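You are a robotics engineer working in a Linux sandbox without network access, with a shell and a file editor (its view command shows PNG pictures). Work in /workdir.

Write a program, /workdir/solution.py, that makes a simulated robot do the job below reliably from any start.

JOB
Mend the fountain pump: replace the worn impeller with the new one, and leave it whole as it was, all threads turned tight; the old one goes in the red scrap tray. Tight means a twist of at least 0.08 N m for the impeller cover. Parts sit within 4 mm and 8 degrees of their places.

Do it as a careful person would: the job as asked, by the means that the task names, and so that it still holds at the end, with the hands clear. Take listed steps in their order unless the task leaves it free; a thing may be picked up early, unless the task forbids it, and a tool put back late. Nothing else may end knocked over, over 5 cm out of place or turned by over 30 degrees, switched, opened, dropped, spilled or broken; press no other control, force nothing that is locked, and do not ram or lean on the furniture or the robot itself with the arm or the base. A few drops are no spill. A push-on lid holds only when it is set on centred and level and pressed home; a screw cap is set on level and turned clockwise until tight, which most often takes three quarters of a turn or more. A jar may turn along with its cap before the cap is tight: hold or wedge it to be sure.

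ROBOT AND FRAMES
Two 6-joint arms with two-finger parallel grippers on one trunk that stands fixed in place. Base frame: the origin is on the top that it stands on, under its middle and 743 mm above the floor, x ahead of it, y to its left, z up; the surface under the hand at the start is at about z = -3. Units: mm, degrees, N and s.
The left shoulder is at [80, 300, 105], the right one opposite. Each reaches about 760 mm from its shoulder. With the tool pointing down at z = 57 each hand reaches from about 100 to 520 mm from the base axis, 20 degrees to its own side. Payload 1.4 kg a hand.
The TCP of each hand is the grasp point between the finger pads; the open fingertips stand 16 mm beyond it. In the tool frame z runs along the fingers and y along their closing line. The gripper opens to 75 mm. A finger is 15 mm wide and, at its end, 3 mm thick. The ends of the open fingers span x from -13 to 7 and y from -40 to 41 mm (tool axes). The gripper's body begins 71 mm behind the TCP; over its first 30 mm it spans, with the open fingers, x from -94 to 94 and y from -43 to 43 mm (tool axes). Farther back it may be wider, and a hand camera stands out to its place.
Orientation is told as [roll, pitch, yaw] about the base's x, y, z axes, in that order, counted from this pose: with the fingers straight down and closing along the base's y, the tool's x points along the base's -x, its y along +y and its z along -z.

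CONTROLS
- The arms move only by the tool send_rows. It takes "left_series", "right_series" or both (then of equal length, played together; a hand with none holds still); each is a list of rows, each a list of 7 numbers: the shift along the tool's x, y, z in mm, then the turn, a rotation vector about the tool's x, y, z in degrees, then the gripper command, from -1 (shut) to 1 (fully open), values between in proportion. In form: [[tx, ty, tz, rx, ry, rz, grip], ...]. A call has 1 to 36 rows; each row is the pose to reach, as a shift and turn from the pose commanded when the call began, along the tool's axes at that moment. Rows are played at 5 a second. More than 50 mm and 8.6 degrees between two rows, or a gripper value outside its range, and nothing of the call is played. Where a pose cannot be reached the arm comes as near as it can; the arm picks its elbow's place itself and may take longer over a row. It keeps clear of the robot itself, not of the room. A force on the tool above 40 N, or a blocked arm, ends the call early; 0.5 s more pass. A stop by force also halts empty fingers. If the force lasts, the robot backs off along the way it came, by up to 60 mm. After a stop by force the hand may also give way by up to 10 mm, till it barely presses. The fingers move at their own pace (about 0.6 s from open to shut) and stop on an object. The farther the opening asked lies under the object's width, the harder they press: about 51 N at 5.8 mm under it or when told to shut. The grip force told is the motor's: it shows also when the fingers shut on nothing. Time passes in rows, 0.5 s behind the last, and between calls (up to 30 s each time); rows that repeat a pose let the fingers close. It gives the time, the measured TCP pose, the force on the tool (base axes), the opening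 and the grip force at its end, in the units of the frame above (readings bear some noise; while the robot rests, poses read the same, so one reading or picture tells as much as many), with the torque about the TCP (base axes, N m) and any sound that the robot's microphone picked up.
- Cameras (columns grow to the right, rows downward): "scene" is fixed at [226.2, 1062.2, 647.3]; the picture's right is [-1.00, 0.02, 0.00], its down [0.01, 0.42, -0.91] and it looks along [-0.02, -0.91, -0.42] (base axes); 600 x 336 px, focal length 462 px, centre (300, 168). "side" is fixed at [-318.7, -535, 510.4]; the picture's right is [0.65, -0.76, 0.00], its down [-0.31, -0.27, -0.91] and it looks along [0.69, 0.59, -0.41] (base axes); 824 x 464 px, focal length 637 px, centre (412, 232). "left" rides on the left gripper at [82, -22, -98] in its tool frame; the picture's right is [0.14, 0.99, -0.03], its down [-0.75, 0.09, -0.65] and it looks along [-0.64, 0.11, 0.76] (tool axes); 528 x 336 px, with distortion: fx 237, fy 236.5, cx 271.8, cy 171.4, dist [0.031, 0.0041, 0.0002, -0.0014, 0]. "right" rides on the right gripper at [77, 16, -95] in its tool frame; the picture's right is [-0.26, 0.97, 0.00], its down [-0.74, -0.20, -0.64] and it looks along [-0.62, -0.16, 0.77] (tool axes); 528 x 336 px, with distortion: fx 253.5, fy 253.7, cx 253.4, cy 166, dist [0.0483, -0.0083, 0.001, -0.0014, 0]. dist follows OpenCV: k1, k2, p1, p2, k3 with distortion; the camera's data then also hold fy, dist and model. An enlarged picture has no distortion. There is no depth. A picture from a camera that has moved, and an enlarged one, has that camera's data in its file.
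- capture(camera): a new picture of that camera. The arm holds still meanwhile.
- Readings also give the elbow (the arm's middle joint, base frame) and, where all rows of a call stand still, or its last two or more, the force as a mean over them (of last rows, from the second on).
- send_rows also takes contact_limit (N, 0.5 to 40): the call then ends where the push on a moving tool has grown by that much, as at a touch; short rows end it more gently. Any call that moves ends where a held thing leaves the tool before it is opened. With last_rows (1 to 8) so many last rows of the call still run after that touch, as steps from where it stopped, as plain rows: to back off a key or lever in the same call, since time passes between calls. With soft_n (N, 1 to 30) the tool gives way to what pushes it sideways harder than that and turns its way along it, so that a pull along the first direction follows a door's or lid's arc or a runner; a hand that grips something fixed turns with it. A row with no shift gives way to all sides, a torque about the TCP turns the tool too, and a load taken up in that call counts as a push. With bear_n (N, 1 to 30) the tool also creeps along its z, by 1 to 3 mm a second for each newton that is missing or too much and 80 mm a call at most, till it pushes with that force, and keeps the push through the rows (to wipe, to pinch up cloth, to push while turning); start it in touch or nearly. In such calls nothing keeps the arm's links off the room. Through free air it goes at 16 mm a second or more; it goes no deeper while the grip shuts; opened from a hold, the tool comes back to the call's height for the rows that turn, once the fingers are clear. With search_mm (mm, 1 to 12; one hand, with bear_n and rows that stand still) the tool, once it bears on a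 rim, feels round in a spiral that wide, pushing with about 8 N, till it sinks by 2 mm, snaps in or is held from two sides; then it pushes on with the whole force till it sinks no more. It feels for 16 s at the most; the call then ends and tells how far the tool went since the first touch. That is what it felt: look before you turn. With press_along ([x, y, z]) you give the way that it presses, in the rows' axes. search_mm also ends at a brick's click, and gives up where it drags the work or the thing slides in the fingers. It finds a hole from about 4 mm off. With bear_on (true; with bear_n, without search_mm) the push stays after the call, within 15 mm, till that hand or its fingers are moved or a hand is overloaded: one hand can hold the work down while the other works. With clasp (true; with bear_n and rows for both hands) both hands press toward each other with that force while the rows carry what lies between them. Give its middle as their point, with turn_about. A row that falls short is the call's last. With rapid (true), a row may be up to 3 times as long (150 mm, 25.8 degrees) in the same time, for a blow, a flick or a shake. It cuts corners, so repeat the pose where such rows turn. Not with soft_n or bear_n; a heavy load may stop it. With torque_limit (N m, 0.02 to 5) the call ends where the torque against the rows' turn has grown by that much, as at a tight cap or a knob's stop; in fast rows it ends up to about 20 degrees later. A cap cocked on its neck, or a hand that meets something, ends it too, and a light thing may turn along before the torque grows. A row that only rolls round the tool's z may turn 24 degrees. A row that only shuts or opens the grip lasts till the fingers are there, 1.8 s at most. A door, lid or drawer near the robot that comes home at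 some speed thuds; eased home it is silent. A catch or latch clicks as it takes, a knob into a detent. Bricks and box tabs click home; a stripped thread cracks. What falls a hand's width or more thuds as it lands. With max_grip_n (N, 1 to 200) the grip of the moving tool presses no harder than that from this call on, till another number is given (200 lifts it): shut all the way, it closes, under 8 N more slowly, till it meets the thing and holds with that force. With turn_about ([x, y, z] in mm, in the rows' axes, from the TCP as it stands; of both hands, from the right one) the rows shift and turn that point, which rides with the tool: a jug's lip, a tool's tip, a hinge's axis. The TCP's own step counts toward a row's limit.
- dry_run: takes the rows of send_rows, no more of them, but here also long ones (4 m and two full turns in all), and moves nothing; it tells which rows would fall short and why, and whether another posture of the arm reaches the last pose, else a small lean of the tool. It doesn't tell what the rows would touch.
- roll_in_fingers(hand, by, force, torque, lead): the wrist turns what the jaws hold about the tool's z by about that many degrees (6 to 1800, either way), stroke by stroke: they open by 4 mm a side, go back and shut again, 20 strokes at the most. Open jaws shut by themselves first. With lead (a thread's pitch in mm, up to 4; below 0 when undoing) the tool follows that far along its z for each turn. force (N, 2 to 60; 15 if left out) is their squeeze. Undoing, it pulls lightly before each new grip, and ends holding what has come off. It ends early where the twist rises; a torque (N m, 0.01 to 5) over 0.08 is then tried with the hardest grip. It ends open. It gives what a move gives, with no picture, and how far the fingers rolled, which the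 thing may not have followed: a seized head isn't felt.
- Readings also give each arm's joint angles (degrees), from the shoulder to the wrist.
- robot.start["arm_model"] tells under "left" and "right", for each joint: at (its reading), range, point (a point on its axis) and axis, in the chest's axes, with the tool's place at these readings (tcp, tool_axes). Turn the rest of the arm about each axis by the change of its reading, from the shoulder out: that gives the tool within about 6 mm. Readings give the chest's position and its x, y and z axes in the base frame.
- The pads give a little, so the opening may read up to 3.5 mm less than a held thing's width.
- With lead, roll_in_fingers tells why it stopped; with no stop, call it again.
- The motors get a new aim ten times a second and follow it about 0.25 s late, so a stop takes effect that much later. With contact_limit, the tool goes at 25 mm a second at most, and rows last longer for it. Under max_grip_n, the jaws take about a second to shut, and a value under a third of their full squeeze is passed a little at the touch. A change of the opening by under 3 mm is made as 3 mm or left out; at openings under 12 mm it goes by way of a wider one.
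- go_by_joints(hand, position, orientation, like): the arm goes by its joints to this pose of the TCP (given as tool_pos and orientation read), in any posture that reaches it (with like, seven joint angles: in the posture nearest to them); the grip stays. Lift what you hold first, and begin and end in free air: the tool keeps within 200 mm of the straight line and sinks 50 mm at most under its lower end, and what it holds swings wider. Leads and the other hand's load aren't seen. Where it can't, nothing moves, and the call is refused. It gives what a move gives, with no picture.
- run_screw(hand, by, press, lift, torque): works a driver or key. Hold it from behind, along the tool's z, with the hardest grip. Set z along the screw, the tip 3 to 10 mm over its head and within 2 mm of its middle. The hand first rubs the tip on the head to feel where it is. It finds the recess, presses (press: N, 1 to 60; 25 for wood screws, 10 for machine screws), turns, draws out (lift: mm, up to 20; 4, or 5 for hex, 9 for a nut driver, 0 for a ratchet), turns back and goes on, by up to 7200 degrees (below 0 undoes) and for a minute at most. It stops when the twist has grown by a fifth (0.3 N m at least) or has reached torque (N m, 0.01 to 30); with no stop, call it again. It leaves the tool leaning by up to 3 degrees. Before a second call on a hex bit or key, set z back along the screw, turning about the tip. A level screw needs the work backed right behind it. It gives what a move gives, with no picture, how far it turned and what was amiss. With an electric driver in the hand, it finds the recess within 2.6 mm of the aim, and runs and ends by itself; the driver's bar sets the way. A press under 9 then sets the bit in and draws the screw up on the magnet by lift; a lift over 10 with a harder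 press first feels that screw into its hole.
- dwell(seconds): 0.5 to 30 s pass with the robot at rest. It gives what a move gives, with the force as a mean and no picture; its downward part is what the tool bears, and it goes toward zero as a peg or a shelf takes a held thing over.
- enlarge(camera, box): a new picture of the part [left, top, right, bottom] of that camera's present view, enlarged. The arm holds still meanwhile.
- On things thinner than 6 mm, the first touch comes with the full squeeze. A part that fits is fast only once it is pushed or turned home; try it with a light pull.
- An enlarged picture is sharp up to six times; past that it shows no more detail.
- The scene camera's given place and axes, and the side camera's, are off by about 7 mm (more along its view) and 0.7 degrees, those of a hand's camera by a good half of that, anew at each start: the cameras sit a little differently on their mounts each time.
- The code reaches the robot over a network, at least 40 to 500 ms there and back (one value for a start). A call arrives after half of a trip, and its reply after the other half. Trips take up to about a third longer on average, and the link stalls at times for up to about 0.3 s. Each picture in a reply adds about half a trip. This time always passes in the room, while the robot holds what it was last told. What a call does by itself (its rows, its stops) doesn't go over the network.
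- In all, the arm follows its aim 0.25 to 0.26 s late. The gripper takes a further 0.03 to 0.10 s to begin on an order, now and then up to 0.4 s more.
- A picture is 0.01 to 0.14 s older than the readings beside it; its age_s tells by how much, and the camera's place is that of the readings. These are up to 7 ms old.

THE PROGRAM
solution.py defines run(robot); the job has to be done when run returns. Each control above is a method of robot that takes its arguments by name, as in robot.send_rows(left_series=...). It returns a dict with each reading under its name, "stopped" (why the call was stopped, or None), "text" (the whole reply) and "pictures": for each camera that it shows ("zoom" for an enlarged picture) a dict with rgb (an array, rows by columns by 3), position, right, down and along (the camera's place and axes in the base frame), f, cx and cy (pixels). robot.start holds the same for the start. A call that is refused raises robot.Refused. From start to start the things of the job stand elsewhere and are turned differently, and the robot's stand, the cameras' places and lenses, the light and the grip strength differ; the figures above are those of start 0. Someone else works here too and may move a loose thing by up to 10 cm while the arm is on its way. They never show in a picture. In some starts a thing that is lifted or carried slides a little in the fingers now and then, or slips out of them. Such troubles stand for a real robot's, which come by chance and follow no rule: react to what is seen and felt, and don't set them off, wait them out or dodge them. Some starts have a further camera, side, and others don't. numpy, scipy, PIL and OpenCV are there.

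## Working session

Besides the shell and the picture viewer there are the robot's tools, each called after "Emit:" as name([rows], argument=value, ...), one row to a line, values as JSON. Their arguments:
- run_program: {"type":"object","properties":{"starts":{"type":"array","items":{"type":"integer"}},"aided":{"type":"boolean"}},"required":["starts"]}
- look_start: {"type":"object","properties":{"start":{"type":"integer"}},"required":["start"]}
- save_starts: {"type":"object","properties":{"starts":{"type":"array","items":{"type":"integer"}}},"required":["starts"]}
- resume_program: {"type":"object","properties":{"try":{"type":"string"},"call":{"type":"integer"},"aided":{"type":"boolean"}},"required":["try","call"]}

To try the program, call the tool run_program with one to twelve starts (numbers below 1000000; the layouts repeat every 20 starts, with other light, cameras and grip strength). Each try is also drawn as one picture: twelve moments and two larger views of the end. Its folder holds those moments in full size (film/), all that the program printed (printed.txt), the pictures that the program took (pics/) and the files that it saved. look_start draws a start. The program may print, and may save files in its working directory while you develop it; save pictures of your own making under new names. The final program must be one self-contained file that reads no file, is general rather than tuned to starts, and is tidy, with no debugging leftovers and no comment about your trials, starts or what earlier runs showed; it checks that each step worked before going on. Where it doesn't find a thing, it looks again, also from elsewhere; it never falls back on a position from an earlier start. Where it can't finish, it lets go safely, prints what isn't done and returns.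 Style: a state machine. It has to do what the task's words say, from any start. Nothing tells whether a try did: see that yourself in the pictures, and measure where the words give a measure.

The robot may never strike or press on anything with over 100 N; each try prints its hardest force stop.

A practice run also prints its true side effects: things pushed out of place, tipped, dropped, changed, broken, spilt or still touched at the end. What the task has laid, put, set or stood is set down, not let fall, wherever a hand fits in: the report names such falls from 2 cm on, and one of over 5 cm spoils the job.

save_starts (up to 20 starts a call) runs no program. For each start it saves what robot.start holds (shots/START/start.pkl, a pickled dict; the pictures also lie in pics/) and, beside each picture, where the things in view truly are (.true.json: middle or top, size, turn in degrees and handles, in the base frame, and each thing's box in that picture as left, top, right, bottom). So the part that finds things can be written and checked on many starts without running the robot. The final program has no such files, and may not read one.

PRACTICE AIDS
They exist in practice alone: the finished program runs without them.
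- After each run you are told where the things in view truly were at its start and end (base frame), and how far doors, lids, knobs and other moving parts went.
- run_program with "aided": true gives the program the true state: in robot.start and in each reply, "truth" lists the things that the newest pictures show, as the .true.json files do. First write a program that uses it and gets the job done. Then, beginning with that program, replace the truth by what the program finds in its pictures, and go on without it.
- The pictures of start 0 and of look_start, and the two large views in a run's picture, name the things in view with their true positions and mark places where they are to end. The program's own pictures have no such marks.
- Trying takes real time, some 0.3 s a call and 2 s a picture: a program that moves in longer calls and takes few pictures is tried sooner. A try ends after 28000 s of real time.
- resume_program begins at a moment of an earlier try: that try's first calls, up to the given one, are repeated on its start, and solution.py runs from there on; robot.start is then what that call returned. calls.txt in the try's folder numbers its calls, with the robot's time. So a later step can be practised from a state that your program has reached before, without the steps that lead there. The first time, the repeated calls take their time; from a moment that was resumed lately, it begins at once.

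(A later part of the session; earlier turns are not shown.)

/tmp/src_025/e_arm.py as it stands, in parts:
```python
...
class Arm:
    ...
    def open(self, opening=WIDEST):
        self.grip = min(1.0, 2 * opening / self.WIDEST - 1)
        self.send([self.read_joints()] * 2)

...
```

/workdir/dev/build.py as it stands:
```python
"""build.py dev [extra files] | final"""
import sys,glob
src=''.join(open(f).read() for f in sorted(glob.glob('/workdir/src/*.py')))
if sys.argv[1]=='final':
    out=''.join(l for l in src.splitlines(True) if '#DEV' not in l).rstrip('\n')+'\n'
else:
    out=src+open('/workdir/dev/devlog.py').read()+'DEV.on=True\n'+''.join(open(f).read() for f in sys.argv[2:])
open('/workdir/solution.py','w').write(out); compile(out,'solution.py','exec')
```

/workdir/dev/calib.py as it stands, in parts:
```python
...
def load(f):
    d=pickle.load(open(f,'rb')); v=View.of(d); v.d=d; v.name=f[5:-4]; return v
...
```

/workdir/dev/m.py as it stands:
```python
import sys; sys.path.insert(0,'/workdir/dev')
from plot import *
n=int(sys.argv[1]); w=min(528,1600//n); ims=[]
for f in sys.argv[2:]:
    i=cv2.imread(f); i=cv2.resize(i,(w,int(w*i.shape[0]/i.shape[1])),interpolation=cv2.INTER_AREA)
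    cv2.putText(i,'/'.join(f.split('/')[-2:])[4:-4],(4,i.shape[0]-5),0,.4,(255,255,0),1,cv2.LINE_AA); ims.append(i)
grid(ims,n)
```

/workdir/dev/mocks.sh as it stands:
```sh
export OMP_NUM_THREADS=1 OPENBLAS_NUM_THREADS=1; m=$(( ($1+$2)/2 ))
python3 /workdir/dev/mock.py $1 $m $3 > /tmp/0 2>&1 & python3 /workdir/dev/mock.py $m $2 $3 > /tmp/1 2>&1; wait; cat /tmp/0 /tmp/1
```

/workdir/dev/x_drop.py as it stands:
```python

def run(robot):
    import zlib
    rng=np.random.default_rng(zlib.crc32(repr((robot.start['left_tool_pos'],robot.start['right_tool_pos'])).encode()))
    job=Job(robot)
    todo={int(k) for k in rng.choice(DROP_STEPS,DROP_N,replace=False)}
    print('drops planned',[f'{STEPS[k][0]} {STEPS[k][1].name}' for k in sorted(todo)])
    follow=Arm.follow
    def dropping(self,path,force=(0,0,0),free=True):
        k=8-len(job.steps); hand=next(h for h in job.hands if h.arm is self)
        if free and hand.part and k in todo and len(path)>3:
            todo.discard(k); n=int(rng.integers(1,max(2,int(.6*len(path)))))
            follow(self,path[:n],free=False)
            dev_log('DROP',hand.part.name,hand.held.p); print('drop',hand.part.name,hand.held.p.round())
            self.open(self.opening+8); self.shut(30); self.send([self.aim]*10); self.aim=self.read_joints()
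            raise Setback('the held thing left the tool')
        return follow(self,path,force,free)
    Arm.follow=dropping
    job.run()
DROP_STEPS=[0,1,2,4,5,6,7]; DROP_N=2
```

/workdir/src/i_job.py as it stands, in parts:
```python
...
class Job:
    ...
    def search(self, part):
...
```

```bash
cd /workdir && sh dev/mocks.sh 0 20 2>&1 | cut -c1-12 | tr '\n' ' ' && python3 dev/build.py dev dev/x_drop.py
```

```text
0 ok 438 189 1 ok 455 203 2 ok 439 189 3 ok 438 185 4 ok 454 200 5 ok 439 187 6 ok 459 212 7 ok 436 188 8 ok 459 213 9 ok 437 194 10 ok 440 19 11 ok 442 18 12 ok 433 18 13 ok 443 19 14 ok 446 19 15 ok 459 20 16 ok 467 21 17 ok 442 19 18 ok 433 18 19 ok 453 20 
```

Emit:
run_program(starts=[61,63,68,64,66,69,70,72,73,76,77,79], aided=true)

```text
start 61: the program ran to its end; ended at 972 s after 589 calls; force stops 0; side effects: none; picture: runs/027_start61/film.png
truly, at the start (base frame, mm): new impeller middle [253.0, 265.0, 22.0], turned 5.0 degrees; foam ring middle [266.0, -62.0, 111.0], turned -86.0 degrees; impeller cover middle [266.0, -62.0, 92.0], turned -86.0 degrees; strainer cage middle [266.0, -62.0, 98.0], turned -86.0 degrees; red scrap tray top [275.0, -361.0, 1.0], turned -95.0 degrees; scrap tray middle [275.0, -361.0, 11.0], turned -95.0 degrees; pump motor middle [268.0, -98.0, 45.0], turned -86.0 degrees; pump leaflet middle [554.0, 24.0, 130.0], turned -108.0 degrees
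truly, at the end (base frame, mm): new impeller middle [263.0, -63.0, 54.0], turned -90.0 degrees; foam ring middle [264.0, -63.0, 111.0], turned -88.0 degrees; impeller cover middle [263.0, -63.0, 92.0], turned -90.0 degrees; strainer cage middle [263.0, -63.0, 98.0], turned -86.0 degrees; worn impeller middle [277.0, -359.0, 26.0], turned -108.0 degrees; red scrap tray top [275.0, -361.0, 1.0], turned -95.0 degrees; scrap tray middle [275.0, -361.0, 11.0], turned -95.0 degrees; pump motor middle [266.0, -98.0, 45.0], turned -85.0 degrees; pump leaflet middle [554.0, 24.0, 130.0], turned -108.0 degrees
drops planned ['take off impeller cover', 'fit impeller cover']
drop impeller cover [280. -78. 132.]
put_aside: the held thing left the tool
drop impeller cover [ 360. -230.   71.]
put_on: the held thing left the tool
The pump is mended.

start 63: the program ran to its end; ended at 1340 s after 776 calls; force stops 0; side effects: none; picture: runs/027_start63/film.png
truly, at the start (base frame, mm): new impeller middle [302.0, 209.0, 19.0], turned -76.0 degrees; foam ring middle [285.0, 37.0, 108.0], turned -81.0 degrees; impeller cover middle [285.0, 37.0, 89.0], turned -81.0 degrees; strainer cage middle [285.0, 37.0, 95.0], turned -81.0 degrees; scrap tray middle [299.0, -237.0, 8.0], turned -80.0 degrees; pump leaflet middle [577.0, 182.0, 127.0], turned -110.0 degrees; pump motor middle [290.0, 2.0, 43.0], turned -81.0 degrees
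truly, at the end (base frame, mm): new impeller middle [285.0, 38.0, 51.0], turned -82.0 degrees; foam ring middle [285.0, 38.0, 108.0], turned -82.0 degrees; impeller cover middle [285.0, 38.0, 89.0], turned -82.0 degrees; strainer cage middle [285.0, 38.0, 95.0], turned 150.0 degrees; worn impeller middle [301.0, -240.0, 23.0], turned -76.0 degrees; scrap tray middle [299.0, -237.0, 8.0], turned -80.0 degrees; pump motor middle [290.0, 3.0, 43.0], turned -81.0 degrees; pump leaflet middle [577.0, 182.0, 127.0], turned -110.0 degrees
drops planned ['take off shaft bush', 'fit strainer cage']
drop shaft bush [269.  52. 116.]
put_aside: the held thing left the tool
drop strainer cage [298. 349.  68.]
put_on: the held thing left the tool
The pump is mended.

start 68: the program ran to its end; ended at 965 s after 597 calls; force stops 0; side effects: none; picture: runs/027_start68/film.png
truly, at the start (base frame, mm): new impeller middle [240.0, 138.0, 21.0], turned -1.0 degrees; foam ring middle [297.0, 3.0, 110.0], turned -77.0 degrees; impeller cover middle [297.0, 3.0, 91.0], turned -77.0 degrees; strainer cage middle [297.0, 3.0, 97.0], turned -77.0 degrees; red scrap tray top [348.0, -252.0, 0.0], turned -86.0 degrees; scrap tray middle [348.0, -252.0, 10.0], turned -86.0 degrees; pump motor middle [305.0, -31.0, 44.0], turned -77.0 degrees; pump leaflet middle [600.0, -62.0, 129.0], turned -76.0 degrees
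truly, at the end (base frame, mm): new impeller middle [295.0, 2.0, 53.0], turned -15.0 degrees; foam ring middle [296.0, 2.0, 110.0], turned -86.0 degrees; impeller cover middle [295.0, 2.0, 91.0], turned -88.0 degrees; strainer cage middle [295.0, 2.0, 97.0], turned -71.0 degrees; worn impeller middle [342.0, -258.0, 25.0], turned -83.0 degrees; red scrap tray top [348.0, -252.0, 0.0], turned -86.0 degrees; scrap tray middle [348.0, -252.0, 10.0], turned -86.0 degrees; pump motor middle [304.0, -33.0, 44.0], turned -76.0 degrees; pump leaflet middle [600.0, -62.0, 129.0], turned -76.0 degrees
drops planned ['take off impeller cover', 'take off shaft bush']
drop impeller cover [210.  46. 127.]
put_aside: the held thing left the tool
drop shaft bush [255. -16. 118.]
put_aside: the held thing left the tool
The pump is mended.

start 64: the program ran to its end; ended at 1742 s after 876 calls; force stops 0; side effects: none; picture: runs/027_start64/film.png
truly, at the start (base frame, mm): new impeller middle [252.0, 349.0, 20.0], turned -149.0 degrees; strainer cage middle [278.0, 79.0, 96.0], turned -94.0 degrees; red scrap tray top [271.0, -234.0, -1.0], turned -98.0 degrees; scrap tray middle [271.0, -234.0, 9.0], turned -98.0 degrees; pump leaflet middle [587.0, 169.0, 127.0], turned -102.0 degrees; pump motor middle [275.0, 44.0, 43.0], turned -94.0 degrees
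truly, at the end (base frame, mm): new impeller middle [252.0, 349.0, 20.0], turned -149.0 degrees; foam ring middle [140.0, 41.0, 43.0], turned -116.0 degrees; impeller cover middle [140.0, 42.0, 23.0], turned -114.0 degrees; strainer cage middle [291.0, 227.0, 29.0], turned 97.0 degrees; worn impeller middle [276.0, 79.0, 52.0], turned -93.0 degrees; red scrap tray top [271.0, -234.0, -1.0], turned -98.0 degrees; scrap tray middle [271.0, -234.0, 9.0], turned -98.0 degrees; pump motor middle [274.0, 43.0, 43.0], turned -93.0 degrees; pump leaflet middle [587.0, 169.0, 127.0], turned -102.0 degrees
drops planned ['take off strainer cage', 'take off shaft bush']
drop strainer cage [264. 107. 166.]
put_aside: the held thing left the tool
drop shaft bush [305.  96. 133.]
put_aside: the held thing left the tool
locate: neither hand can get at the shaft bush
locate: neither hand can get at the shaft bush
locate: neither hand can get at the shaft bush
locate: neither hand can get at the shaft bush
locate: the shaft bush cannot be made out
locate: the shaft bush cannot be made out
locate: the shaft bush cannot be made out
locate: neither hand can get at the shaft bush
locate: neither hand can get at the shaft bush
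pick_up_fallen: the shaft bush is no longer where it was
locate: neither hand can get at the shaft bush
locate: the shaft bush cannot be made out
Not done: take off the shaft bush, scrap the worn impeller, fit the new impeller, fit the shaft bush, fit the impeller cover, fit the strainer cage.

start 66: the program ran to its end; ended at 907 s after 612 calls; force stops 0; side effects: none; picture: runs/027_start66/film.png
truly, at the start (base frame, mm): new impeller middle [118.0, 95.0, 21.0], turned -32.0 degrees; foam ring middle [229.0, -26.0, 110.0], turned -93.0 degrees; impeller cover middle [229.0, -26.0, 91.0], turned -93.0 degrees; strainer cage middle [229.0, -26.0, 97.0], turned -93.0 degrees; red scrap tray top [208.0, -336.0, 0.0], turned -77.0 degrees; scrap tray middle [208.0, -336.0, 10.0], turned -77.0 degrees; pump leaflet middle [488.0, 45.0, 129.0], turned -101.0 degrees; pump motor middle [227.0, -62.0, 45.0], turned -93.0 degrees
truly, at the end (base frame, mm): new impeller middle [230.0, -26.0, 53.0], turned -32.0 degrees; foam ring middle [230.0, -27.0, 110.0], turned 30.0 degrees; impeller cover middle [230.0, -26.0, 91.0], turned -85.0 degrees; strainer cage middle [230.0, -26.0, 97.0], turned -129.0 degrees; worn impeller middle [204.0, -339.0, 25.0], turned -43.0 degrees; red scrap tray top [208.0, -336.0, 0.0], turned -77.0 degrees; scrap tray middle [208.0, -336.0, 10.0], turned -77.0 degrees; pump motor middle [228.0, -62.0, 45.0], turned -92.0 degrees; pump leaflet middle [488.0, 45.0, 129.0], turned -101.0 degrees
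drops planned ['take off impeller cover', 'fit strainer cage']
drop impeller cover [ 298. -101.  134.]
put_aside: the held thing left the tool
put_on: the right arm was stopped: stopped in row 5 (right hand): the held thing left the tool; the commanded pose is now the measured one
drop strainer cage [ 299. -220.   72.]
put_on: the held thing left the tool
The pump is mended.

start 69: the program ran to its end; ended at 1357 s after 690 calls; force stops 0; side effects: none; picture: runs/027_start69/film.png
truly, at the start (base frame, mm): new impeller middle [162.0, 90.0, 25.0], turned 37.0 degrees; foam ring middle [303.0, 156.0, 114.0], turned -95.0 degrees; impeller cover middle [303.0, 156.0, 95.0], turned -95.0 degrees; strainer cage middle [303.0, 156.0, 101.0], turned -95.0 degrees; red scrap tray top [289.0, -100.0, 4.0], turned -89.0 degrees; pump leaflet middle [598.0, 271.0, 132.0], turned -99.0 degrees; pump motor middle [300.0, 121.0, 48.0], turned -95.0 degrees; scrap tray middle [289.0, -100.0, 14.0], turned -89.0 degrees
truly, at the end (base frame, mm): new impeller middle [162.0, 90.0, 25.0], turned 37.0 degrees; foam ring middle [161.0, -11.0, 48.0], turned -137.0 degrees; impeller cover middle [160.0, -11.0, 28.0], turned -137.0 degrees; strainer cage middle [307.0, 315.0, 34.0], turned -60.0 degrees; worn impeller middle [302.0, 156.0, 57.0], turned -95.0 degrees; red scrap tray top [289.0, -100.0, 4.0], turned -89.0 degrees; pump motor middle [300.0, 121.0, 48.0], turned -95.0 degrees; scrap tray middle [289.0, -100.0, 14.0], turned -89.0 degrees; pump leaflet middle [598.0, 271.0, 132.0], turned -99.0 degrees
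drops planned ['take off shaft bush', 'fit impeller cover']
drop shaft bush [291. 295. 115.]
put_aside: the held thing left the tool
locate: neither hand can get at the shaft bush
locate: neither hand can get at the shaft bush
locate: neither hand can get at the shaft bush
locate: neither hand can get at the shaft bush
locate: the shaft bush is nowhere to be seen
locate: the shaft bush is nowhere to be seen
locate: the shaft bush is nowhere to be seen
locate: the shaft bush is nowhere to be seen
locate: the shaft bush is nowhere to be seen
locate: the shaft bush is nowhere to be seen
locate: the shaft bush is nowhere to be seen
locate: the shaft bush is nowhere to be seen
Not done: take off the shaft bush, scrap the worn impeller, fit the new impeller, fit the shaft bush, fit the impeller cover, fit the strainer cage.

start 70: the program ran to its end; ended at 1147 s after 564 calls; force stops 0; side effects: none; picture: runs/027_start70/film.png
truly, at the start (base frame, mm): new impeller middle [299.0, -70.0, 20.0], turned -138.0 degrees; strainer cage middle [274.0, 73.0, 96.0], turned -78.0 degrees; red scrap tray top [295.0, -181.0, -1.0], turned -76.0 degrees; scrap tray middle [295.0, -181.0, 9.0], turned -76.0 degrees; pump motor middle [281.0, 39.0, 44.0], turned -78.0 degrees; pump leaflet middle [584.0, 24.0, 128.0], turned -79.0 degrees
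truly, at the end (base frame, mm): new impeller middle [299.0, -70.0, 20.0], turned -138.0 degrees; shaft bushing middle [307.0, -366.0, 3.0], turned -166.0 degrees; foam ring middle [273.0, 379.0, 43.0], turned -4.0 degrees; impeller cover middle [272.0, 378.0, 24.0], turned -4.0 degrees; strainer cage middle [305.0, 238.0, 30.0], turned -45.0 degrees; worn impeller middle [274.0, 73.0, 52.0], turned -79.0 degrees; red scrap tray top [295.0, -181.0, -1.0], turned -76.0 degrees; scrap tray middle [295.0, -181.0, 9.0], turned -76.0 degrees; pump motor middle [281.0, 39.0, 44.0], turned -79.0 degrees; pump leaflet middle [584.0, 24.0, 128.0], turned -79.0 degrees
drops planned ['take off shaft bush', 'fit new impeller']
put_aside: the impeller cover does not get down to its place
put_aside: the impeller cover does not get down to its place
drop shaft bush [273.  72. 136.]
put_aside: the held thing left the tool
Not done: take off the shaft bush, scrap the worn impeller, fit the new impeller, fit the shaft bush, fit the impeller cover, fit the strainer cage.

start 72: the program ran to its end; ended at 1231 s after 616 calls; force stops 0; side effects: none; picture: runs/027_start72/film.png
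truly, at the start (base frame, mm): new impeller middle [433.0, 155.0, 22.0], turned -67.0 degrees; strainer cage middle [320.0, 144.0, 98.0], turned -95.0 degrees; red scrap tray top [306.0, -149.0, 1.0], turned -92.0 degrees; scrap tray middle [306.0, -149.0, 11.0], turned -92.0 degrees; pump motor middle [317.0, 108.0, 45.0], turned -95.0 degrees; pump leaflet middle [660.0, 211.0, 130.0], turned -101.0 degrees
truly, at the end (base frame, mm): new impeller middle [433.0, 155.0, 22.0], turned -67.0 degrees; foam ring middle [320.0, 144.0, 111.0], turned -95.0 degrees; impeller cover middle [320.0, 144.0, 92.0], turned -95.0 degrees; strainer cage middle [145.0, 259.0, 31.0], turned -158.0 degrees; red scrap tray top [306.0, -149.0, 1.0], turned -92.0 degrees; scrap tray middle [306.0, -149.0, 11.0], turned -92.0 degrees; pump motor middle [317.0, 108.0, 45.0], turned -95.0 degrees; pump leaflet middle [660.0, 211.0, 130.0], turned -101.0 degrees
drops planned ['take off strainer cage', 'take off impeller cover']
drop strainer cage [279. 187. 168.]
put_aside: the held thing left the tool
locate: neither hand can get at the strainer cage
locate: neither hand can get at the strainer cage
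locate: neither hand can get at the strainer cage
locate: neither hand can get at the strainer cage
locate: neither hand can get at the strainer cage
locate: neither hand can get at the strainer cage
locate: neither hand can get at the strainer cage
locate: neither hand can get at the strainer cage
locate: the strainer cage is nowhere to be seen
locate: the strainer cage is nowhere to be seen
locate: the strainer cage is nowhere to be seen
locate: the strainer cage is nowhere to be seen
Not done: take off the strainer cage, take off the impeller cover, take off the shaft bush, scrap the worn impeller, fit the new impeller, fit the shaft bush, fit the impeller cover, fit the strainer cage.

start 73: the program ran to its end; ended at 15594 s after 4189 calls; force stops 0; side effects: none; picture: runs/027_start73/film.png
truly, at the start (base frame, mm): new impeller middle [365.0, -68.0, 19.0], turned -173.0 degrees; foam ring middle [292.0, 50.0, 108.0], turned -98.0 degrees; impeller cover middle [292.0, 50.0, 88.0], turned -98.0 degrees; strainer cage middle [292.0, 50.0, 94.0], turned -98.0 degrees; red scrap tray top [298.0, -222.0, -2.0], turned -110.0 degrees; scrap tray middle [298.0, -222.0, 8.0], turned -110.0 degrees; pump motor middle [287.0, 15.0, 42.0], turned -98.0 degrees; pump leaflet middle [577.0, -32.0, 126.0], turned -88.0 degrees
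truly, at the end (base frame, mm): new impeller middle [363.0, -74.0, 20.0], turned -173.0 degrees; shaft bushing middle [151.0, 54.0, 0.0], turned -121.0 degrees; foam ring middle [303.0, 360.0, 42.0], turned -33.0 degrees; impeller cover middle [302.0, 359.0, 22.0], turned -32.0 degrees; strainer cage middle [301.0, 211.0, 28.0], turned -163.0 degrees; worn impeller middle [290.0, -224.0, 23.0], turned 168.0 degrees; red scrap tray top [298.0, -222.0, -2.0], turned -110.0 degrees; scrap tray middle [298.0, -222.0, 8.0], turned -110.0 degrees; pump motor middle [287.0, 15.0, 42.0], turned -98.0 degrees; pump leaflet middle [577.0, -32.0, 126.0], turned -88.0 degrees
drops planned ['take off strainer cage', 'fit new impeller']
drop strainer cage [317. 202. 169.]
put_aside: the held thing left the tool
locate: the new impeller cannot be made out
locate: the new impeller cannot be made out
locate: the new impeller cannot be made out
locate: the new impeller cannot be made out
locate: the new impeller is nowhere to be seen
locate: the new impeller is nowhere to be seen
locate: the new impeller is nowhere to be seen
locate: the new impeller is nowhere to be seen
locate: the new impeller cannot be made out
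locate: the new impeller cannot be made out
locate: the new impeller is nowhere to be seen
locate: the new impeller cannot be made out
locate: the new impeller is nowhere to be seen
Not done: fit the new impeller, fit the shaft bush, fit the impeller cover, fit the strainer cage.

start 76: the program ran to its end; ended at 1373 s after 666 calls; force stops 0; side effects: none; picture: runs/027_start76/film.png
truly, at the start (base frame, mm): new impeller middle [350.0, 14.0, 16.0], turned -102.0 degrees; foam ring middle [252.0, -55.0, 106.0], turned -85.0 degrees; impeller cover middle [252.0, -55.0, 86.0], turned -85.0 degrees; strainer cage middle [252.0, -55.0, 92.0], turned -85.0 degrees; red scrap tray top [259.0, -350.0, -5.0], turned -103.0 degrees; scrap tray middle [259.0, -350.0, 5.0], turned -103.0 degrees; pump leaflet middle [554.0, 76.0, 124.0], turned -94.0 degrees; pump motor middle [255.0, -90.0, 40.0], turned -85.0 degrees
truly, at the end (base frame, mm): new impeller middle [250.0, -55.0, 48.0], turned -24.0 degrees; foam ring middle [250.0, -55.0, 106.0], turned -83.0 degrees; impeller cover middle [250.0, -55.0, 86.0], turned -84.0 degrees; strainer cage middle [250.0, -55.0, 92.0], turned -81.0 degrees; worn impeller middle [252.0, -349.0, 20.0], turned -128.0 degrees; red scrap tray top [259.0, -350.0, -5.0], turned -103.0 degrees; scrap tray middle [259.0, -350.0, 5.0], turned -103.0 degrees; pump motor middle [253.0, -90.0, 40.0], turned -84.0 degrees; pump leaflet middle [554.0, 76.0, 124.0], turned -94.0 degrees
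drops planned ['fit new impeller', 'fit shaft bush']
drop new impeller [346.  14. 136.]
put_on: the held thing left the tool
lift: the left arm was stopped: stopped in row 6 (left hand): the held thing left the tool; the commanded pose is now the measured one
drop shaft bush [ 300. -220.   72.]
put_on: the held thing left the tool
The pump is mended.

start 77: the program ran to its end; ended at 1221 s after 503 calls; force stops 0; side effects: none; picture: runs/027_start77/film.png
truly, at the start (base frame, mm): new impeller middle [237.0, 222.0, 25.0], turned -70.0 degrees; foam ring middle [245.0, 82.0, 114.0], turned -86.0 degrees; impeller cover middle [245.0, 82.0, 95.0], turned -86.0 degrees; strainer cage middle [245.0, 82.0, 101.0], turned -86.0 degrees; red scrap tray top [289.0, -247.0, 4.0], turned -100.0 degrees; scrap tray middle [289.0, -247.0, 14.0], turned -100.0 degrees; pump motor middle [248.0, 46.0, 48.0], turned -86.0 degrees; pump leaflet middle [540.0, 84.0, 132.0], turned -72.0 degrees
truly, at the end (base frame, mm): new impeller middle [237.0, 222.0, 25.0], turned -71.0 degrees; foam ring middle [245.0, 82.0, 114.0], turned -86.0 degrees; impeller cover middle [245.0, 82.0, 95.0], turned -86.0 degrees; strainer cage middle [197.0, 153.0, 29.0], turned -79.0 degrees; red scrap tray top [289.0, -247.0, 4.0], turned -100.0 degrees; scrap tray middle [289.0, -247.0, 14.0], turned -100.0 degrees; pump motor middle [248.0, 46.0, 48.0], turned -86.0 degrees; pump leaflet middle [540.0, 84.0, 132.0], turned -72.0 degrees
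drops planned ['take off strainer cage', 'fit shaft bush']
drop strainer cage [264. 163. 164.]
put_aside: the held thing left the tool
locate: neither hand can get at the strainer cage
locate: neither hand can get at the strainer cage
locate: neither hand can get at the strainer cage
locate: neither hand can get at the strainer cage
locate: neither hand can get at the strainer cage
locate: neither hand can get at the strainer cage
locate: neither hand can get at the strainer cage
locate: neither hand can get at the strainer cage
locate: the strainer cage is nowhere to be seen
locate: the strainer cage is nowhere to be seen
locate: the strainer cage is nowhere to be seen
locate: the strainer cage is nowhere to be seen
Not done: take off the strainer cage, take off the impeller cover, take off the shaft bush, scrap the worn impeller, fit the new impeller, fit the shaft bush, fit the impeller cover, fit the strainer cage.

start 79: the program ran to its end; ended at 1695 s after 778 calls; force stops 0; side effects: none; picture: runs/027_start79/film.png
truly, at the start (base frame, mm): new impeller middle [220.0, 137.0, 20.0], turned 12.0 degrees; foam ring middle [232.0, -48.0, 109.0], turned -81.0 degrees; impeller cover middle [232.0, -48.0, 90.0], turned -81.0 degrees; strainer cage middle [232.0, -48.0, 96.0], turned -81.0 degrees; red scrap tray top [263.0, -363.0, -1.0], turned -105.0 degrees; scrap tray middle [263.0, -363.0, 9.0], turned -105.0 degrees; pump motor middle [237.0, -83.0, 43.0], turned -81.0 degrees; pump leaflet middle [493.0, 9.0, 127.0], turned -78.0 degrees
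truly, at the end (base frame, mm): new impeller middle [230.0, -48.0, 52.0], turned 40.0 degrees; foam ring middle [231.0, -48.0, 109.0], turned -68.0 degrees; impeller cover middle [230.0, -48.0, 90.0], turned -77.0 degrees; strainer cage middle [230.0, -48.0, 96.0], turned -78.0 degrees; worn impeller middle [263.0, -360.0, 24.0], turned -109.0 degrees; red scrap tray top [263.0, -363.0, -1.0], turned -105.0 degrees; scrap tray middle [263.0, -363.0, 9.0], turned -105.0 degrees; pump motor middle [237.0, -83.0, 43.0], turned -80.0 degrees; pump leaflet middle [493.0, 9.0, 127.0], turned -78.0 degrees
drops planned ['take off strainer cage', 'fit new impeller']
drop strainer cage [234. -46. 160.]
put_aside: the held thing left the tool
drop new impeller [216. 142.  71.]
put_on: the held thing left the tool
The pump is mended.
```

```bash
cd /workdir; grep -v '^~' runs/027_start73/log.txt | grep -E "_new|STATE|DROP|TROUB|TEXT" | awk '/STATE locate new/{n++} n<3' | grep -v 'q 0.[01]' | cut -c1-130 | grep -E "_new|DROP|TROUB|TEXT|new imp" | head -20;  grep -v '^~' runs/027_start70/log.txt | grep -B7 -A1 "does not get down" | cut -c1-150; grep -B12 -m1 "does not get down" runs/027_start70/log.txt | grep '^~' | cut -c1-150
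```

```text
  58    fit f058_47_new q 0.67 at [362.91 -71.66  -4.56] d [ 4.86  2.26 -4.56] tilt [0.25 0.49]
  58    fit f058_48_new q 0.67 at [362.82 -71.71  -4.5 ] d [ 4.77  3.67 -4.5 ] tilt [0.27 0.49]
  72    TEXT ['heard: pop']
  75 DROP strainer cage [316.97 202.13 168.89]
  76    TEXT ['heard: thud']
  78 TROUBLE Setback('the held thing left the tool') put_aside:1682 park:1368 bareness:1356 face:1089 travel:1049 dropping:1859
  319 STATE locate new impeller t 583.4 cpu 102
  321    fit f321_134_new q 0.27 at [360.74 -78.03  -5.76] d [-2.08 -6.32 -1.26] tilt [-0.03  0.04]
  325    fit f325_136_new q 0.27 at [285.69  53.58  46.33] d [-5.34  4.84  8.33] tilt [-1.17  0.77]
  338    fit f338_146_new q 0.34 at [358.61 -83.23  -2.36] d [ 5.1   0.4  -2.36] tilt [ 0.09 -0.04]
  338    fit f338_147_new q 0.33 at [358.43 -83.32  -2.22] d [ 2.01  0.32 -2.22] tilt [ 0.14 -0.05]
  339    fit f339_148_new q 0.29 at [355.04 -82.49   0.15] d [0.74 0.73 0.15] tilt [-0.02 -0.22]
  339    fit f339_149_new q 0.31 at [357.96 -83.62  -1.54] d [ 2.2  -0.4  -1.54] tilt [ 0.05 -0.08]
  341    fit f341_151_new q 0.22 at [287.98 -68.79  -1.5 ] d [-0.15  2.26 -1.5 ] tilt [-0.32  0.07]
  341    fit f341_152_new q 0.22 at [287.94 -68.67  -1.67] d [ 1.26  2.39 -1.67] tilt [-0.13 -0.  ]
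  342    fit f342_153_new q 0.29 at [258.22  -6.7   66.65] d [-2.41 -4.47  0.65] tilt [-0.07  0.28]
  342    fit f342_154_new q 0.28 at [257.47  -7.51  67.67] d [-0.23 -3.81  1.67] tilt [-0.07  0.1 ]
  343    fit f343_155_new q 0.32 at [250.33  83.82  65.24] d [-0.99  6.54 -0.76] tilt [0.2 0. ]
  343    fit f343_156_new q 0.32 at [250.44  83.74  65.24] d [-0.88  3.53 -0.76] tilt [0.06 0.09]
  344    fit f344_157_new q 0.28 at [333.32 -83.16  12.57] d [-2.48 -2.3   1.78] tilt [53.91 14.42]
  155 STATE lift impeller cover t 335.9 cpu 65
  158    fit f158_66_cover q 0.7 at [270.4   74.56 107.08] d [-0.11 -0.3   0.35] tilt [-0.16  0.02]
  158 STATE put_aside impeller cover t 338.9 cpu 65
  160   spot [260. 380.   0.] 1.0
  162    fit f162_67_cover q 0.12 at [258.43 378.24  27.78] d [-2.49 -1.19 -0.9 ] tilt [-0.03 -0.92]
  163    fit f163_68_cover q 0.21 at [256.74 378.84  24.62] d [-4.18 -0.59 -4.06] tilt [-7.43 -4.14]
  166   down [-0.4  -1.2  17.81]
  166 TROUBLE Setback('the impeller cover does not get down to its place') put_aside:1682 park:1375 set_down:1343
  166 STATE recover impeller cover t 355.1 cpu 67
  168 STATE put_aside impeller cover t 357.1 cpu 67
  170   spot [260. 380.   0.] 0.99
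  172    fit f172_69_cover q 0.1 at [256.42 382.04  28.22] d [-3.45  2.38 -0.89] tilt [-0.43 -0.7 ]
  173    fit f173_70_cover q 0.25 at [254.95 379.55  26.01] d [-4.92 -0.11 -3.1 ] tilt [-7.73 -4.86]
  176   down [-0.48 -1.28 15.4 ]
  176 TROUBLE Setback('the impeller cover does not get down to its place') put_aside:1682 park:1375 set_down:1343
  176 STATE recover impeller cover t 371.0 cpu 69
~ 159     missed [-0.13 -0.04  0.06 -0.2  -0.3  -0.31]
~ 161     missed [ 0.09  1.1  -0.53  0.2  -0.11  0.19]
~ 164     missed [ 0.15 -0.96 -1.91  2.94 -0.34  0.16]
~ 165    lower 0 [-0.15 -1.27 43.32] F [-0.8, -1.1, 17.6]
~ 166    lower 2 [-0.45 -1.18 43.  ] F [-2.9, -2.6, 19.4]
```

```bash
cd /workdir && r=runs/027_start73; s=runs/027_start70; python3 dev/m.py 4 $r/f058_47*g $r/f321_134*g $r/f338_146*g $r/v338_close.jpg $s/f158_66*g $s/f162_67*g $s/f173_70*g $s/v170_spot.jpg; grep -v '^~' runs/027_start70/log.txt | awk '$1>=176 && $1<=200' | cut -c1-130
```

```text
  176   down [-0.48 -1.28 15.4 ]
  176 TROUBLE Setback('the impeller cover does not get down to its place') put_aside:1682 park:1375 set_down:1343
  176 STATE recover impeller cover t 371.0 cpu 69
  178 STATE put_aside impeller cover t 373.0 cpu 69
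  180   spot [260. 380.   0.] 1.0
  182    fit f182_71_cover q 0.2 at [257.27 380.59  27.82] d [-2.9  -0.51 -0.56] tilt [ 0.19 -1.41]
  183    fit f183_72_cover q 0.27 at [257.9  381.09  21.28] d [-2.27 -0.01 -7.09] tilt [ 2.12 -1.1 ]
  186   down [-3.97  0.27  8.29]
  190    fit f190_73_cover q 0.67 at [264.   382.01   0.2 ] d [ 8.01  1.67 -9.01] tilt [ 0.46 -0.59]
  190 STATE advance impeller cover t 391.8 cpu 71
  190 STATE locate shaft bush t 391.8 cpu 71
  192    fit f192_74_bush q 0.89 at [270.7   74.42  82.2 ] d [0.17 0.05 0.2 ] tilt [-0.06  0.03]
  192 STATE grip shaft bush t 398.0 cpu 72
  195    fit f195_75_bush q 0.87 at [270.71  74.76  82.16] d [0.   0.34 0.16] tilt [-0.03  0.05]
  197    fit f197_76_bush q 0.79 at [270.68  74.43  82.15] d [-0.03 -0.33  0.15] tilt [-0.06  0.03]
  200   shut on shaft bush 14.6 hand moved [0. 0. 0.]
  200 STATE lift shaft bush t 410.4 cpu 72
```

View /workdir/pics/m.png

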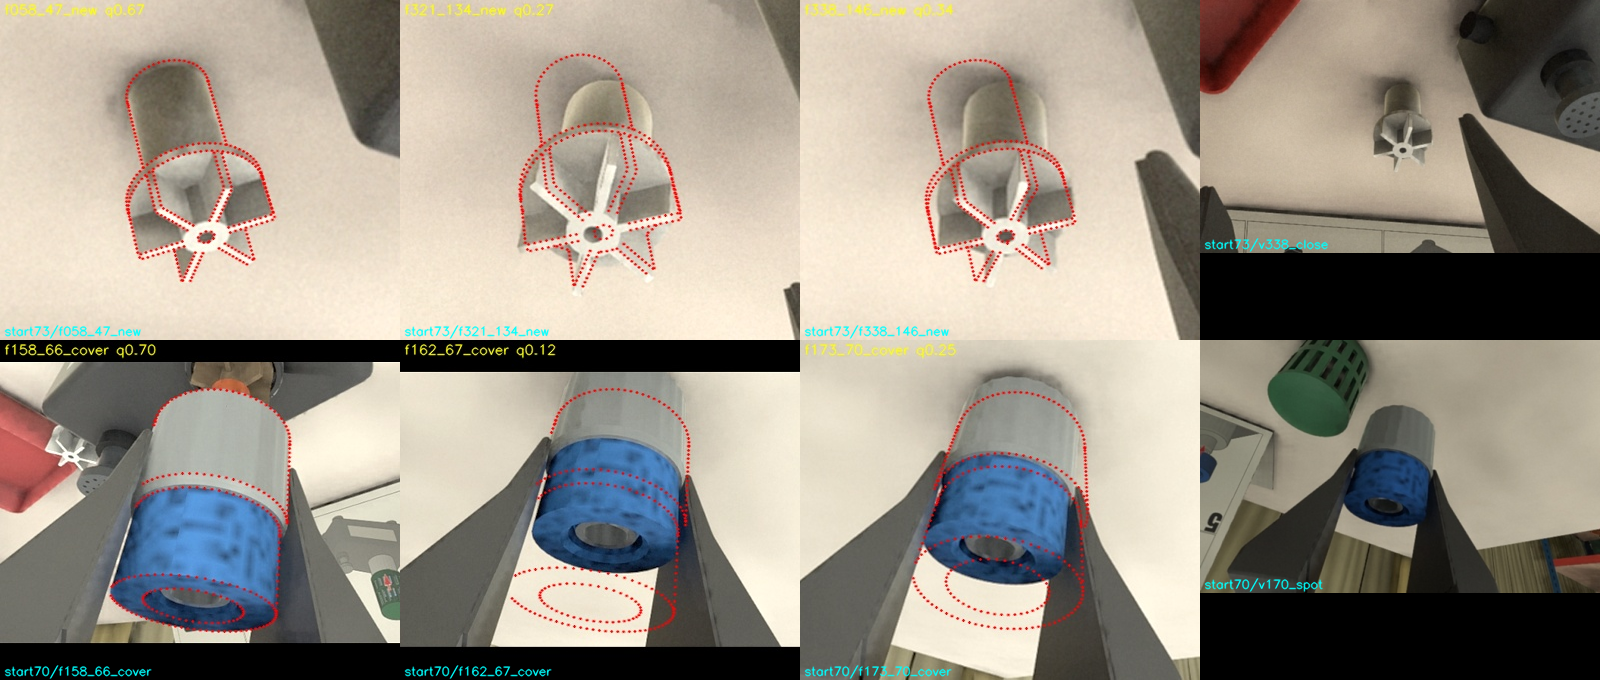

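```bash
cd /workdir && cat > dev/trace.py <<'E'
import sys,glob,pickle,re,numpy as np
last=None
for f in sorted(glob.glob(f'/workdir/runs/{sys.argv[1]}/[fv][0-9]*.pkl'),key=lambda f:int(re.search(r'/[fv](\d+)_',f).group(1))):
    n=int(re.search(r'/[fv](\d+)_',f).group(1))
    if not int(sys.argv[3])<=n<=int(sys.argv[4]): continue
    t=pickle.load(open(f,'rb'))['truth'].get(sys.argv[2])
    s=t and (t['centre'],t['tilt'],t['yaw'])
    if s!=last: print(f.split('/')[-1],s)
    last=s
E
python3 dev/trace.py 027_start73 'new impeller' 0 400; python3 dev/trace.py 027_start70 'impeller cover' 155 192; grep -E "STATE|DROP" runs/027_start73/log.txt | awk '$1<322' | cut -c1-50 | awk '{printf "%s %s %s|",$1,$3,$5}'
```

```text
v006_search.pkl ([365.0, -68.0, 19.0], 0, -173.0)
f083_56_cage.pkl ([363.0, -74.0, 20.0], 13, -174.0)
f146_102_cage.pkl ([363.0, -74.0, 20.0], 13, -173.0)
f158_66_cover.pkl ([273.0, 74.0, 131.0], 0, -72.0)
v160_spot.pkl ([269.0, 294.0, 105.0], 2, -4.0)
f162_67_cover.pkl ([269.0, 376.0, 32.0], 2, -4.0)
v170_spot.pkl ([268.0, 296.0, 100.0], 1, -4.0)
f172_69_cover.pkl ([267.0, 377.0, 33.0], 1, -4.0)
v180_spot.pkl ([270.0, 296.0, 104.0], 10, -4.0)
f182_71_cover.pkl ([274.0, 379.0, 36.0], 1, -3.0)
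f190_73_cover.pkl ([272.0, 378.0, 24.0], 0, -4.0)
0 survey cage|62 locate cage|64 grip cage|71 lift cage|74 put_aside cage|75 strainer [316.97|78 recover cage|81 locate cage|134 pick_up_fallen cage|158 retry cage|158 locate cage|160 grip cage|169 lift cage|172 put_aside cage|184 advance cage|184 locate cover|186 grip cover|193 unscrew cover|247 lift cover|250 put_aside cover|263 advance cover|263 locate bush|265 grip bush|272 lift bush|275 put_aside bush|288 advance bush|288 locate impeller|291 grip impeller|301 lift impeller|304 scrap impeller|316 check_scrapped impeller|319 advance impeller|319 locate impeller|
```

```bash
cd /workdir && grep -v '^~' runs/027_start70/log.txt | awk '$1>=205' | grep -B1 -E "STATE pick_up_fallen" | grep fit | cut -c1-130; for s in 64 69; do echo $s; python3 dev/trace.py 027_start$s 'shaft bushing' 200 900 | tail -n 2; grep -v '^~' runs/027_start$s/log.txt | grep -B3 -m1 "neither hand" | cut -c1-130; done; python3 dev/trace.py 027_start72 'strainer cage' 60 900 | tail -n 2;  grep -v '^~' runs/027_start72/log.txt | grep -B1 -m1 "neither hand" | cut -c1-130; grep -v '^~' runs/027_start77/log.txt | grep -B2 -m1 "neither hand" | cut -c1-130; for s in 66 76; do grep -v '^~' runs/027_start$s/log.txt | grep -B5 -m1 "stopped in row" | cut -c1-130; done
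```

```text
  227    fit f227_94_bush q 0.86 at [310.16  34.35  73.25] d [-0.12 -1.81  1.59] tilt [57.14 -4.24]
  256    fit f256_105_bush q 0.87 at [146.35 -35.15   7.46] d [ 0.39  2.62 -1.37] tilt [40.   41.02]
  286    fit f286_118_bush q 0.75 at [ 302.54 -375.85    4.33] d [-0.03  0.37  0.36] tilt [-14.53  55.42]
  312    fit f312_129_bush q 0.9 at [149.32 -54.     6.89] d [-0.08  0.93  0.67] tilt [19.24 53.97]
  342    fit f342_142_bush q 0.79 at [ 301.97 -377.98    4.45] d [-1.15 -0.13  0.06] tilt [-14.87  55.33]
  368    fit f368_153_bush q 0.9 at [151.39 -53.34   6.99] d [0.33 0.78 0.71] tilt [19.11 54.01]
  396    fit f396_166_bush q 0.76 at [ 302.01 -377.62    4.5 ] d [-0.93  0.12  0.01] tilt [-14.28  55.48]
  422    fit f422_177_bush q 0.91 at [150.35 -53.38   6.78] d [0.21 0.52 0.6 ] tilt [19.37 53.92]
  452    fit f452_190_bush q 0.74 at [ 299.35 -376.67    4.31] d [-0.59  0.75 -0.18] tilt [-14.41  55.45]
  478    fit f478_202_bush q 0.89 at [150.45 -53.68   6.95] d [0.24 0.54 0.65] tilt [19.52 53.87]
  505    fit f505_215_bush q 0.78 at [ 302.92 -376.26    4.42] d [-1.3  -0.3  -0.11] tilt [-14.44  55.44]
  531    fit f531_226_bush q 0.9 at [149.16 -53.87   6.93] d [0.34 0.82 0.56] tilt [19.36 53.92]
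64
f316_137_bush.pkl ([276.0, 79.0, 108.0], 0, -95.0)
f325_138_bush.pkl ([418.0, 65.0, 2.0], 90, -130.0)
  336    fit f336_148_bush q 0.86 at [425.67  69.8    7.52] d [ 1.3  -1.87  0.76] tilt [ 43.87 -36.85]
  339    fit f339_149_bush q 0.87 at [424.71  72.25   7.  ] d [-0.96  2.44 -0.52] tilt [ 43.87 -36.85]
  342    fit f342_150_bush q 0.86 at [425.16  69.95   7.19] d [ 0.45 -2.29  0.19] tilt [ 43.88 -36.84]
  342 TROUBLE Setback('neither hand can get at the shaft bush') locate:1640
69
f200_85_bush.pkl ([305.0, 211.0, 6.0], 0, -66.0)
  204    fit f204_87_bush q 0.81 at [298.91 212.34  -1.31] d [ 0.56  0.07 -1.31] tilt [-0.03 -0.01]
  206    fit f206_88_bush q 0.78 at [296.75 214.38  -0.98] d [-2.16  2.04  0.33] tilt [-0.03  0.01]
  208    fit f208_89_bush q 0.89 at [296.58 215.55  -1.59] d [-0.17  1.17 -0.61] tilt [ 0.04 -0.23]
  208 TROUBLE Setback('neither hand can get at the shaft bush') locate:1640
f100_65_cage.pkl ([319.0, 144.0, 170.0], 0, -95.0)
f109_66_cage.pkl ([145.0, 259.0, 31.0], 180, -158.0)
  162    fit f162_99_cage q 0.39 at [151.59 258.19  69.19] d [ 0.43 -0.22 -0.25] tilt [-0.18 -0.36]
  162 TROUBLE Setback('neither hand can get at the strainer cage') locate:1640
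  120    fit f120_87_cage q 0.5 at [163.18 143.22  27.22] d [-0.68 -2.22 -2.2 ] tilt [56.15 11.34]
  123    fit f123_88_cage q 0.39 at [163.92 145.17  29.47] d [0.74 1.95 2.26] tilt [56.25 10.87]
  123 TROUBLE Setback('neither hand can get at the strainer cage') locate:1640
  368    fit f368_112_cover q 0.57 at [ 370.86 -341.04   -1.28] d [-0.2   0.27 -0.15] tilt [-0.14  0.07]
  371   shut on impeller cover 48.1 hand moved [0.  0.1 0.1]
  371 STATE lift impeller cover t 607.0 cpu 91
  374    fit f374_113_cover q 0.6 at [ 369.99 -341.13   27.15] d [ 0.27  0.18 -0.31] tilt [0.4 0.3]
  374 STATE put_on impeller cover t 609.9 cpu 91
  375    TEXT ['stopped in row 5 (right hand): the held thing left the tool; the commanded pose is now the measured one']
  326 STATE grip new impeller t 734.0 cpu 159
  329    fit f329_137_new q 0.67 at [301.1  263.77  -3.37] d [-0.15  0.32 -0.3 ] tilt [ 0.21 -0.68]
  331    fit f331_138_new q 0.69 at [301.42 263.04  -3.38] d [ 0.31 -0.73 -0.01] tilt [ 0.21 -0.66]
  333   shut on new impeller 31.9 hand moved [-0.   0.  -0.1]
  333 STATE lift new impeller t 746.6 cpu 160
  334    TEXT ['stopped in row 6 (left hand): the held thing left the tool; the commanded pose is now the measured one']
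```

```bash
cd /workdir && python3 - <<'E'
import glob,pickle,collections,numpy as np,re,os
Q=collections.defaultdict(list)
for d in sorted(glob.glob('runs/02[0567]_*')):
    if d.endswith('73'): continue
    for f in glob.glob(d+'/f*.pkl'):
        p=pickle.load(open(f,'rb'))
        if p['args'] in((4,1.5,1),(12,8,5)): Q[f.split('_')[-1][:-4],p['args']].append((round(p['q'],2),f[5:]))
for k,v in sorted(Q.items()): v.sort(); print(k,len(v),np.percentile([a for a,_ in v],[5,25,50]).round(2),[(float(a),b[:18]) for a,b in v[:5]])
E
df -h /workdir | tail -1; du -sh runs
```

```text
('bush', (4, 1.5, 1)) 217 [0.45 0.5  0.53] [(0.29, '027_start76/f466_2'), (0.35, '027_start70/f464_1'), (0.41, '027_start79/f569_4'), (0.43, '026_start62/f254_1'), (0.43, '026_start62/f256_1')]
('bush', (12, 8, 5)) 3 [0.49 0.5  0.51] [(0.49, '027_start79/f570_4'), (0.51, '027_start70/f465_1'), (0.51, '027_start76/f467_2')]
('cage', (4, 1.5, 1)) 210 [0.46 0.52 0.55] [(0.14, '027_start64/f177_1'), (0.31, '027_start66/f579_1'), (0.38, '027_start63/f616_1'), (0.4, '027_start63/f613_1'), (0.45, '025_start74/f557_1')]
('cage', (12, 8, 5)) 4 [0.36 0.37 0.46] [(0.36, '027_start63/f614_1'), (0.37, '027_start63/f617_1'), (0.56, '027_start64/f178_1'), (0.61, '027_start66/f580_1')]
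('cover', (4, 1.5, 1)) 203 [0.54 0.61 0.67] [(0.1, '027_start70/f172_6'), (0.12, '027_start70/f162_6'), (0.14, '025_start74/f431_1'), (0.2, '025_start74/f396_1'), (0.2, '027_start70/f182_7')]
('cover', (12, 8, 5)) 6 [0.22 0.26 0.44] [(0.21, '027_start70/f163_6'), (0.25, '027_start70/f173_7'), (0.27, '027_start70/f183_7'), (0.61, '025_start74/f432_1'), (0.63, '025_start74/f397_1')]
('new', (4, 1.5, 1)) 143 [0.59 0.62 0.64] [(0.5, '027_start76/f281_1'), (0.53, '025_start60/f311_1'), (0.55, '025_start60/f277_1'), (0.57, '020_start52/f280_1'), (0.57, '025_start74/f289_8')]
('worn', (4, 1.5, 1)) 54 [0.52 0.53 0.56] [(0.37, '025_start74/f226_7'), (0.51, '020_start49/f191_7'), (0.51, '025_start74/f231_7'), (0.52, '020_start43/f193_7'), (0.52, '020_start52/f223_9')]
('worn', (12, 8, 5)) 1 [0.54 0.54 0.54] [(0.54, '025_start74/f227_7')]
/dev/vda        252G   20G   62G  24% /
18G	runs
```

```bash
cd /workdir && for x in 025_start74:22[67] 025_start74:39[67] 025_start74:43[12] 027_start64:17[78] 027_start66:5[78][09] 027_start76:46[67]; do grep -E "fit f${x#*:}_" runs/${x%:*}/log.txt | cut -c1-130; done; rm -f runs/027_start73/[fv][0-9][0-9][0-9][0-9]_* runs/027_start73/[fv][4-9][0-9][0-9]_*; rm -rf runs/027_start73/pics; du -sh runs
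```

```text
  226    fit f226_72_worn q 0.37 at [315.17  93.79 107.44] d [ 5.05  2.3  -2.09] tilt [-0.25  0.18]
  227    fit f227_73_worn q 0.54 at [317.2   93.9  105.66] d [ 7.08  2.41 -3.87] tilt [-3.28 -0.07]
  396    fit f396_131_cover q 0.2 at [170.6  -18.66  29.  ] d [ 0.33 -1.   -0.68] tilt [ 0.35 -0.27]
  397    fit f397_132_cover q 0.63 at [169.6  -17.56  19.12] d [ -0.67   0.1  -10.56] tilt [-0.02 -0.05]
  431    fit f431_145_cover q 0.14 at [314.08  92.27 100.9 ] d [-0.39  0.06 -0.64] tilt [-0.22  0.47]
  432    fit f432_146_cover q 0.61 at [314.16  92.16  86.  ] d [ -0.31  -0.05 -15.53] tilt [0.01 0.25]
  177    fit f177_115_cage q 0.14 at [327.04 267.19  54.31] d [-3.91 -0.57 -0.41] tilt [-13.98 -55.56]
  178    fit f178_116_cage q 0.56 at [332.43 266.69  46.  ] d [ 1.47 -1.07 -8.72] tilt [-19.5  -53.54]
  579    fit f579_158_cage q 0.31 at [225.21 -33.72 131.37] d [-1.82  1.11 -0.36] tilt [ 0.22 -0.72]
  580    fit f580_159_cage q 0.61 at [228.54 -33.96 126.92] d [ 1.51  0.87 -4.8 ] tilt [-1.05 -0.59]
  466    fit f466_215_bush q 0.29 at [248.44 -59.07 101.19] d [-1.28 -0.36  0.35] tilt [-0.94 -0.4 ]
  467    fit f467_216_bush q 0.51 at [249.92 -58.75 100.44] d [ 0.2  -0.05 -0.39] tilt [-4.47 -2.23]
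12G	runs
```

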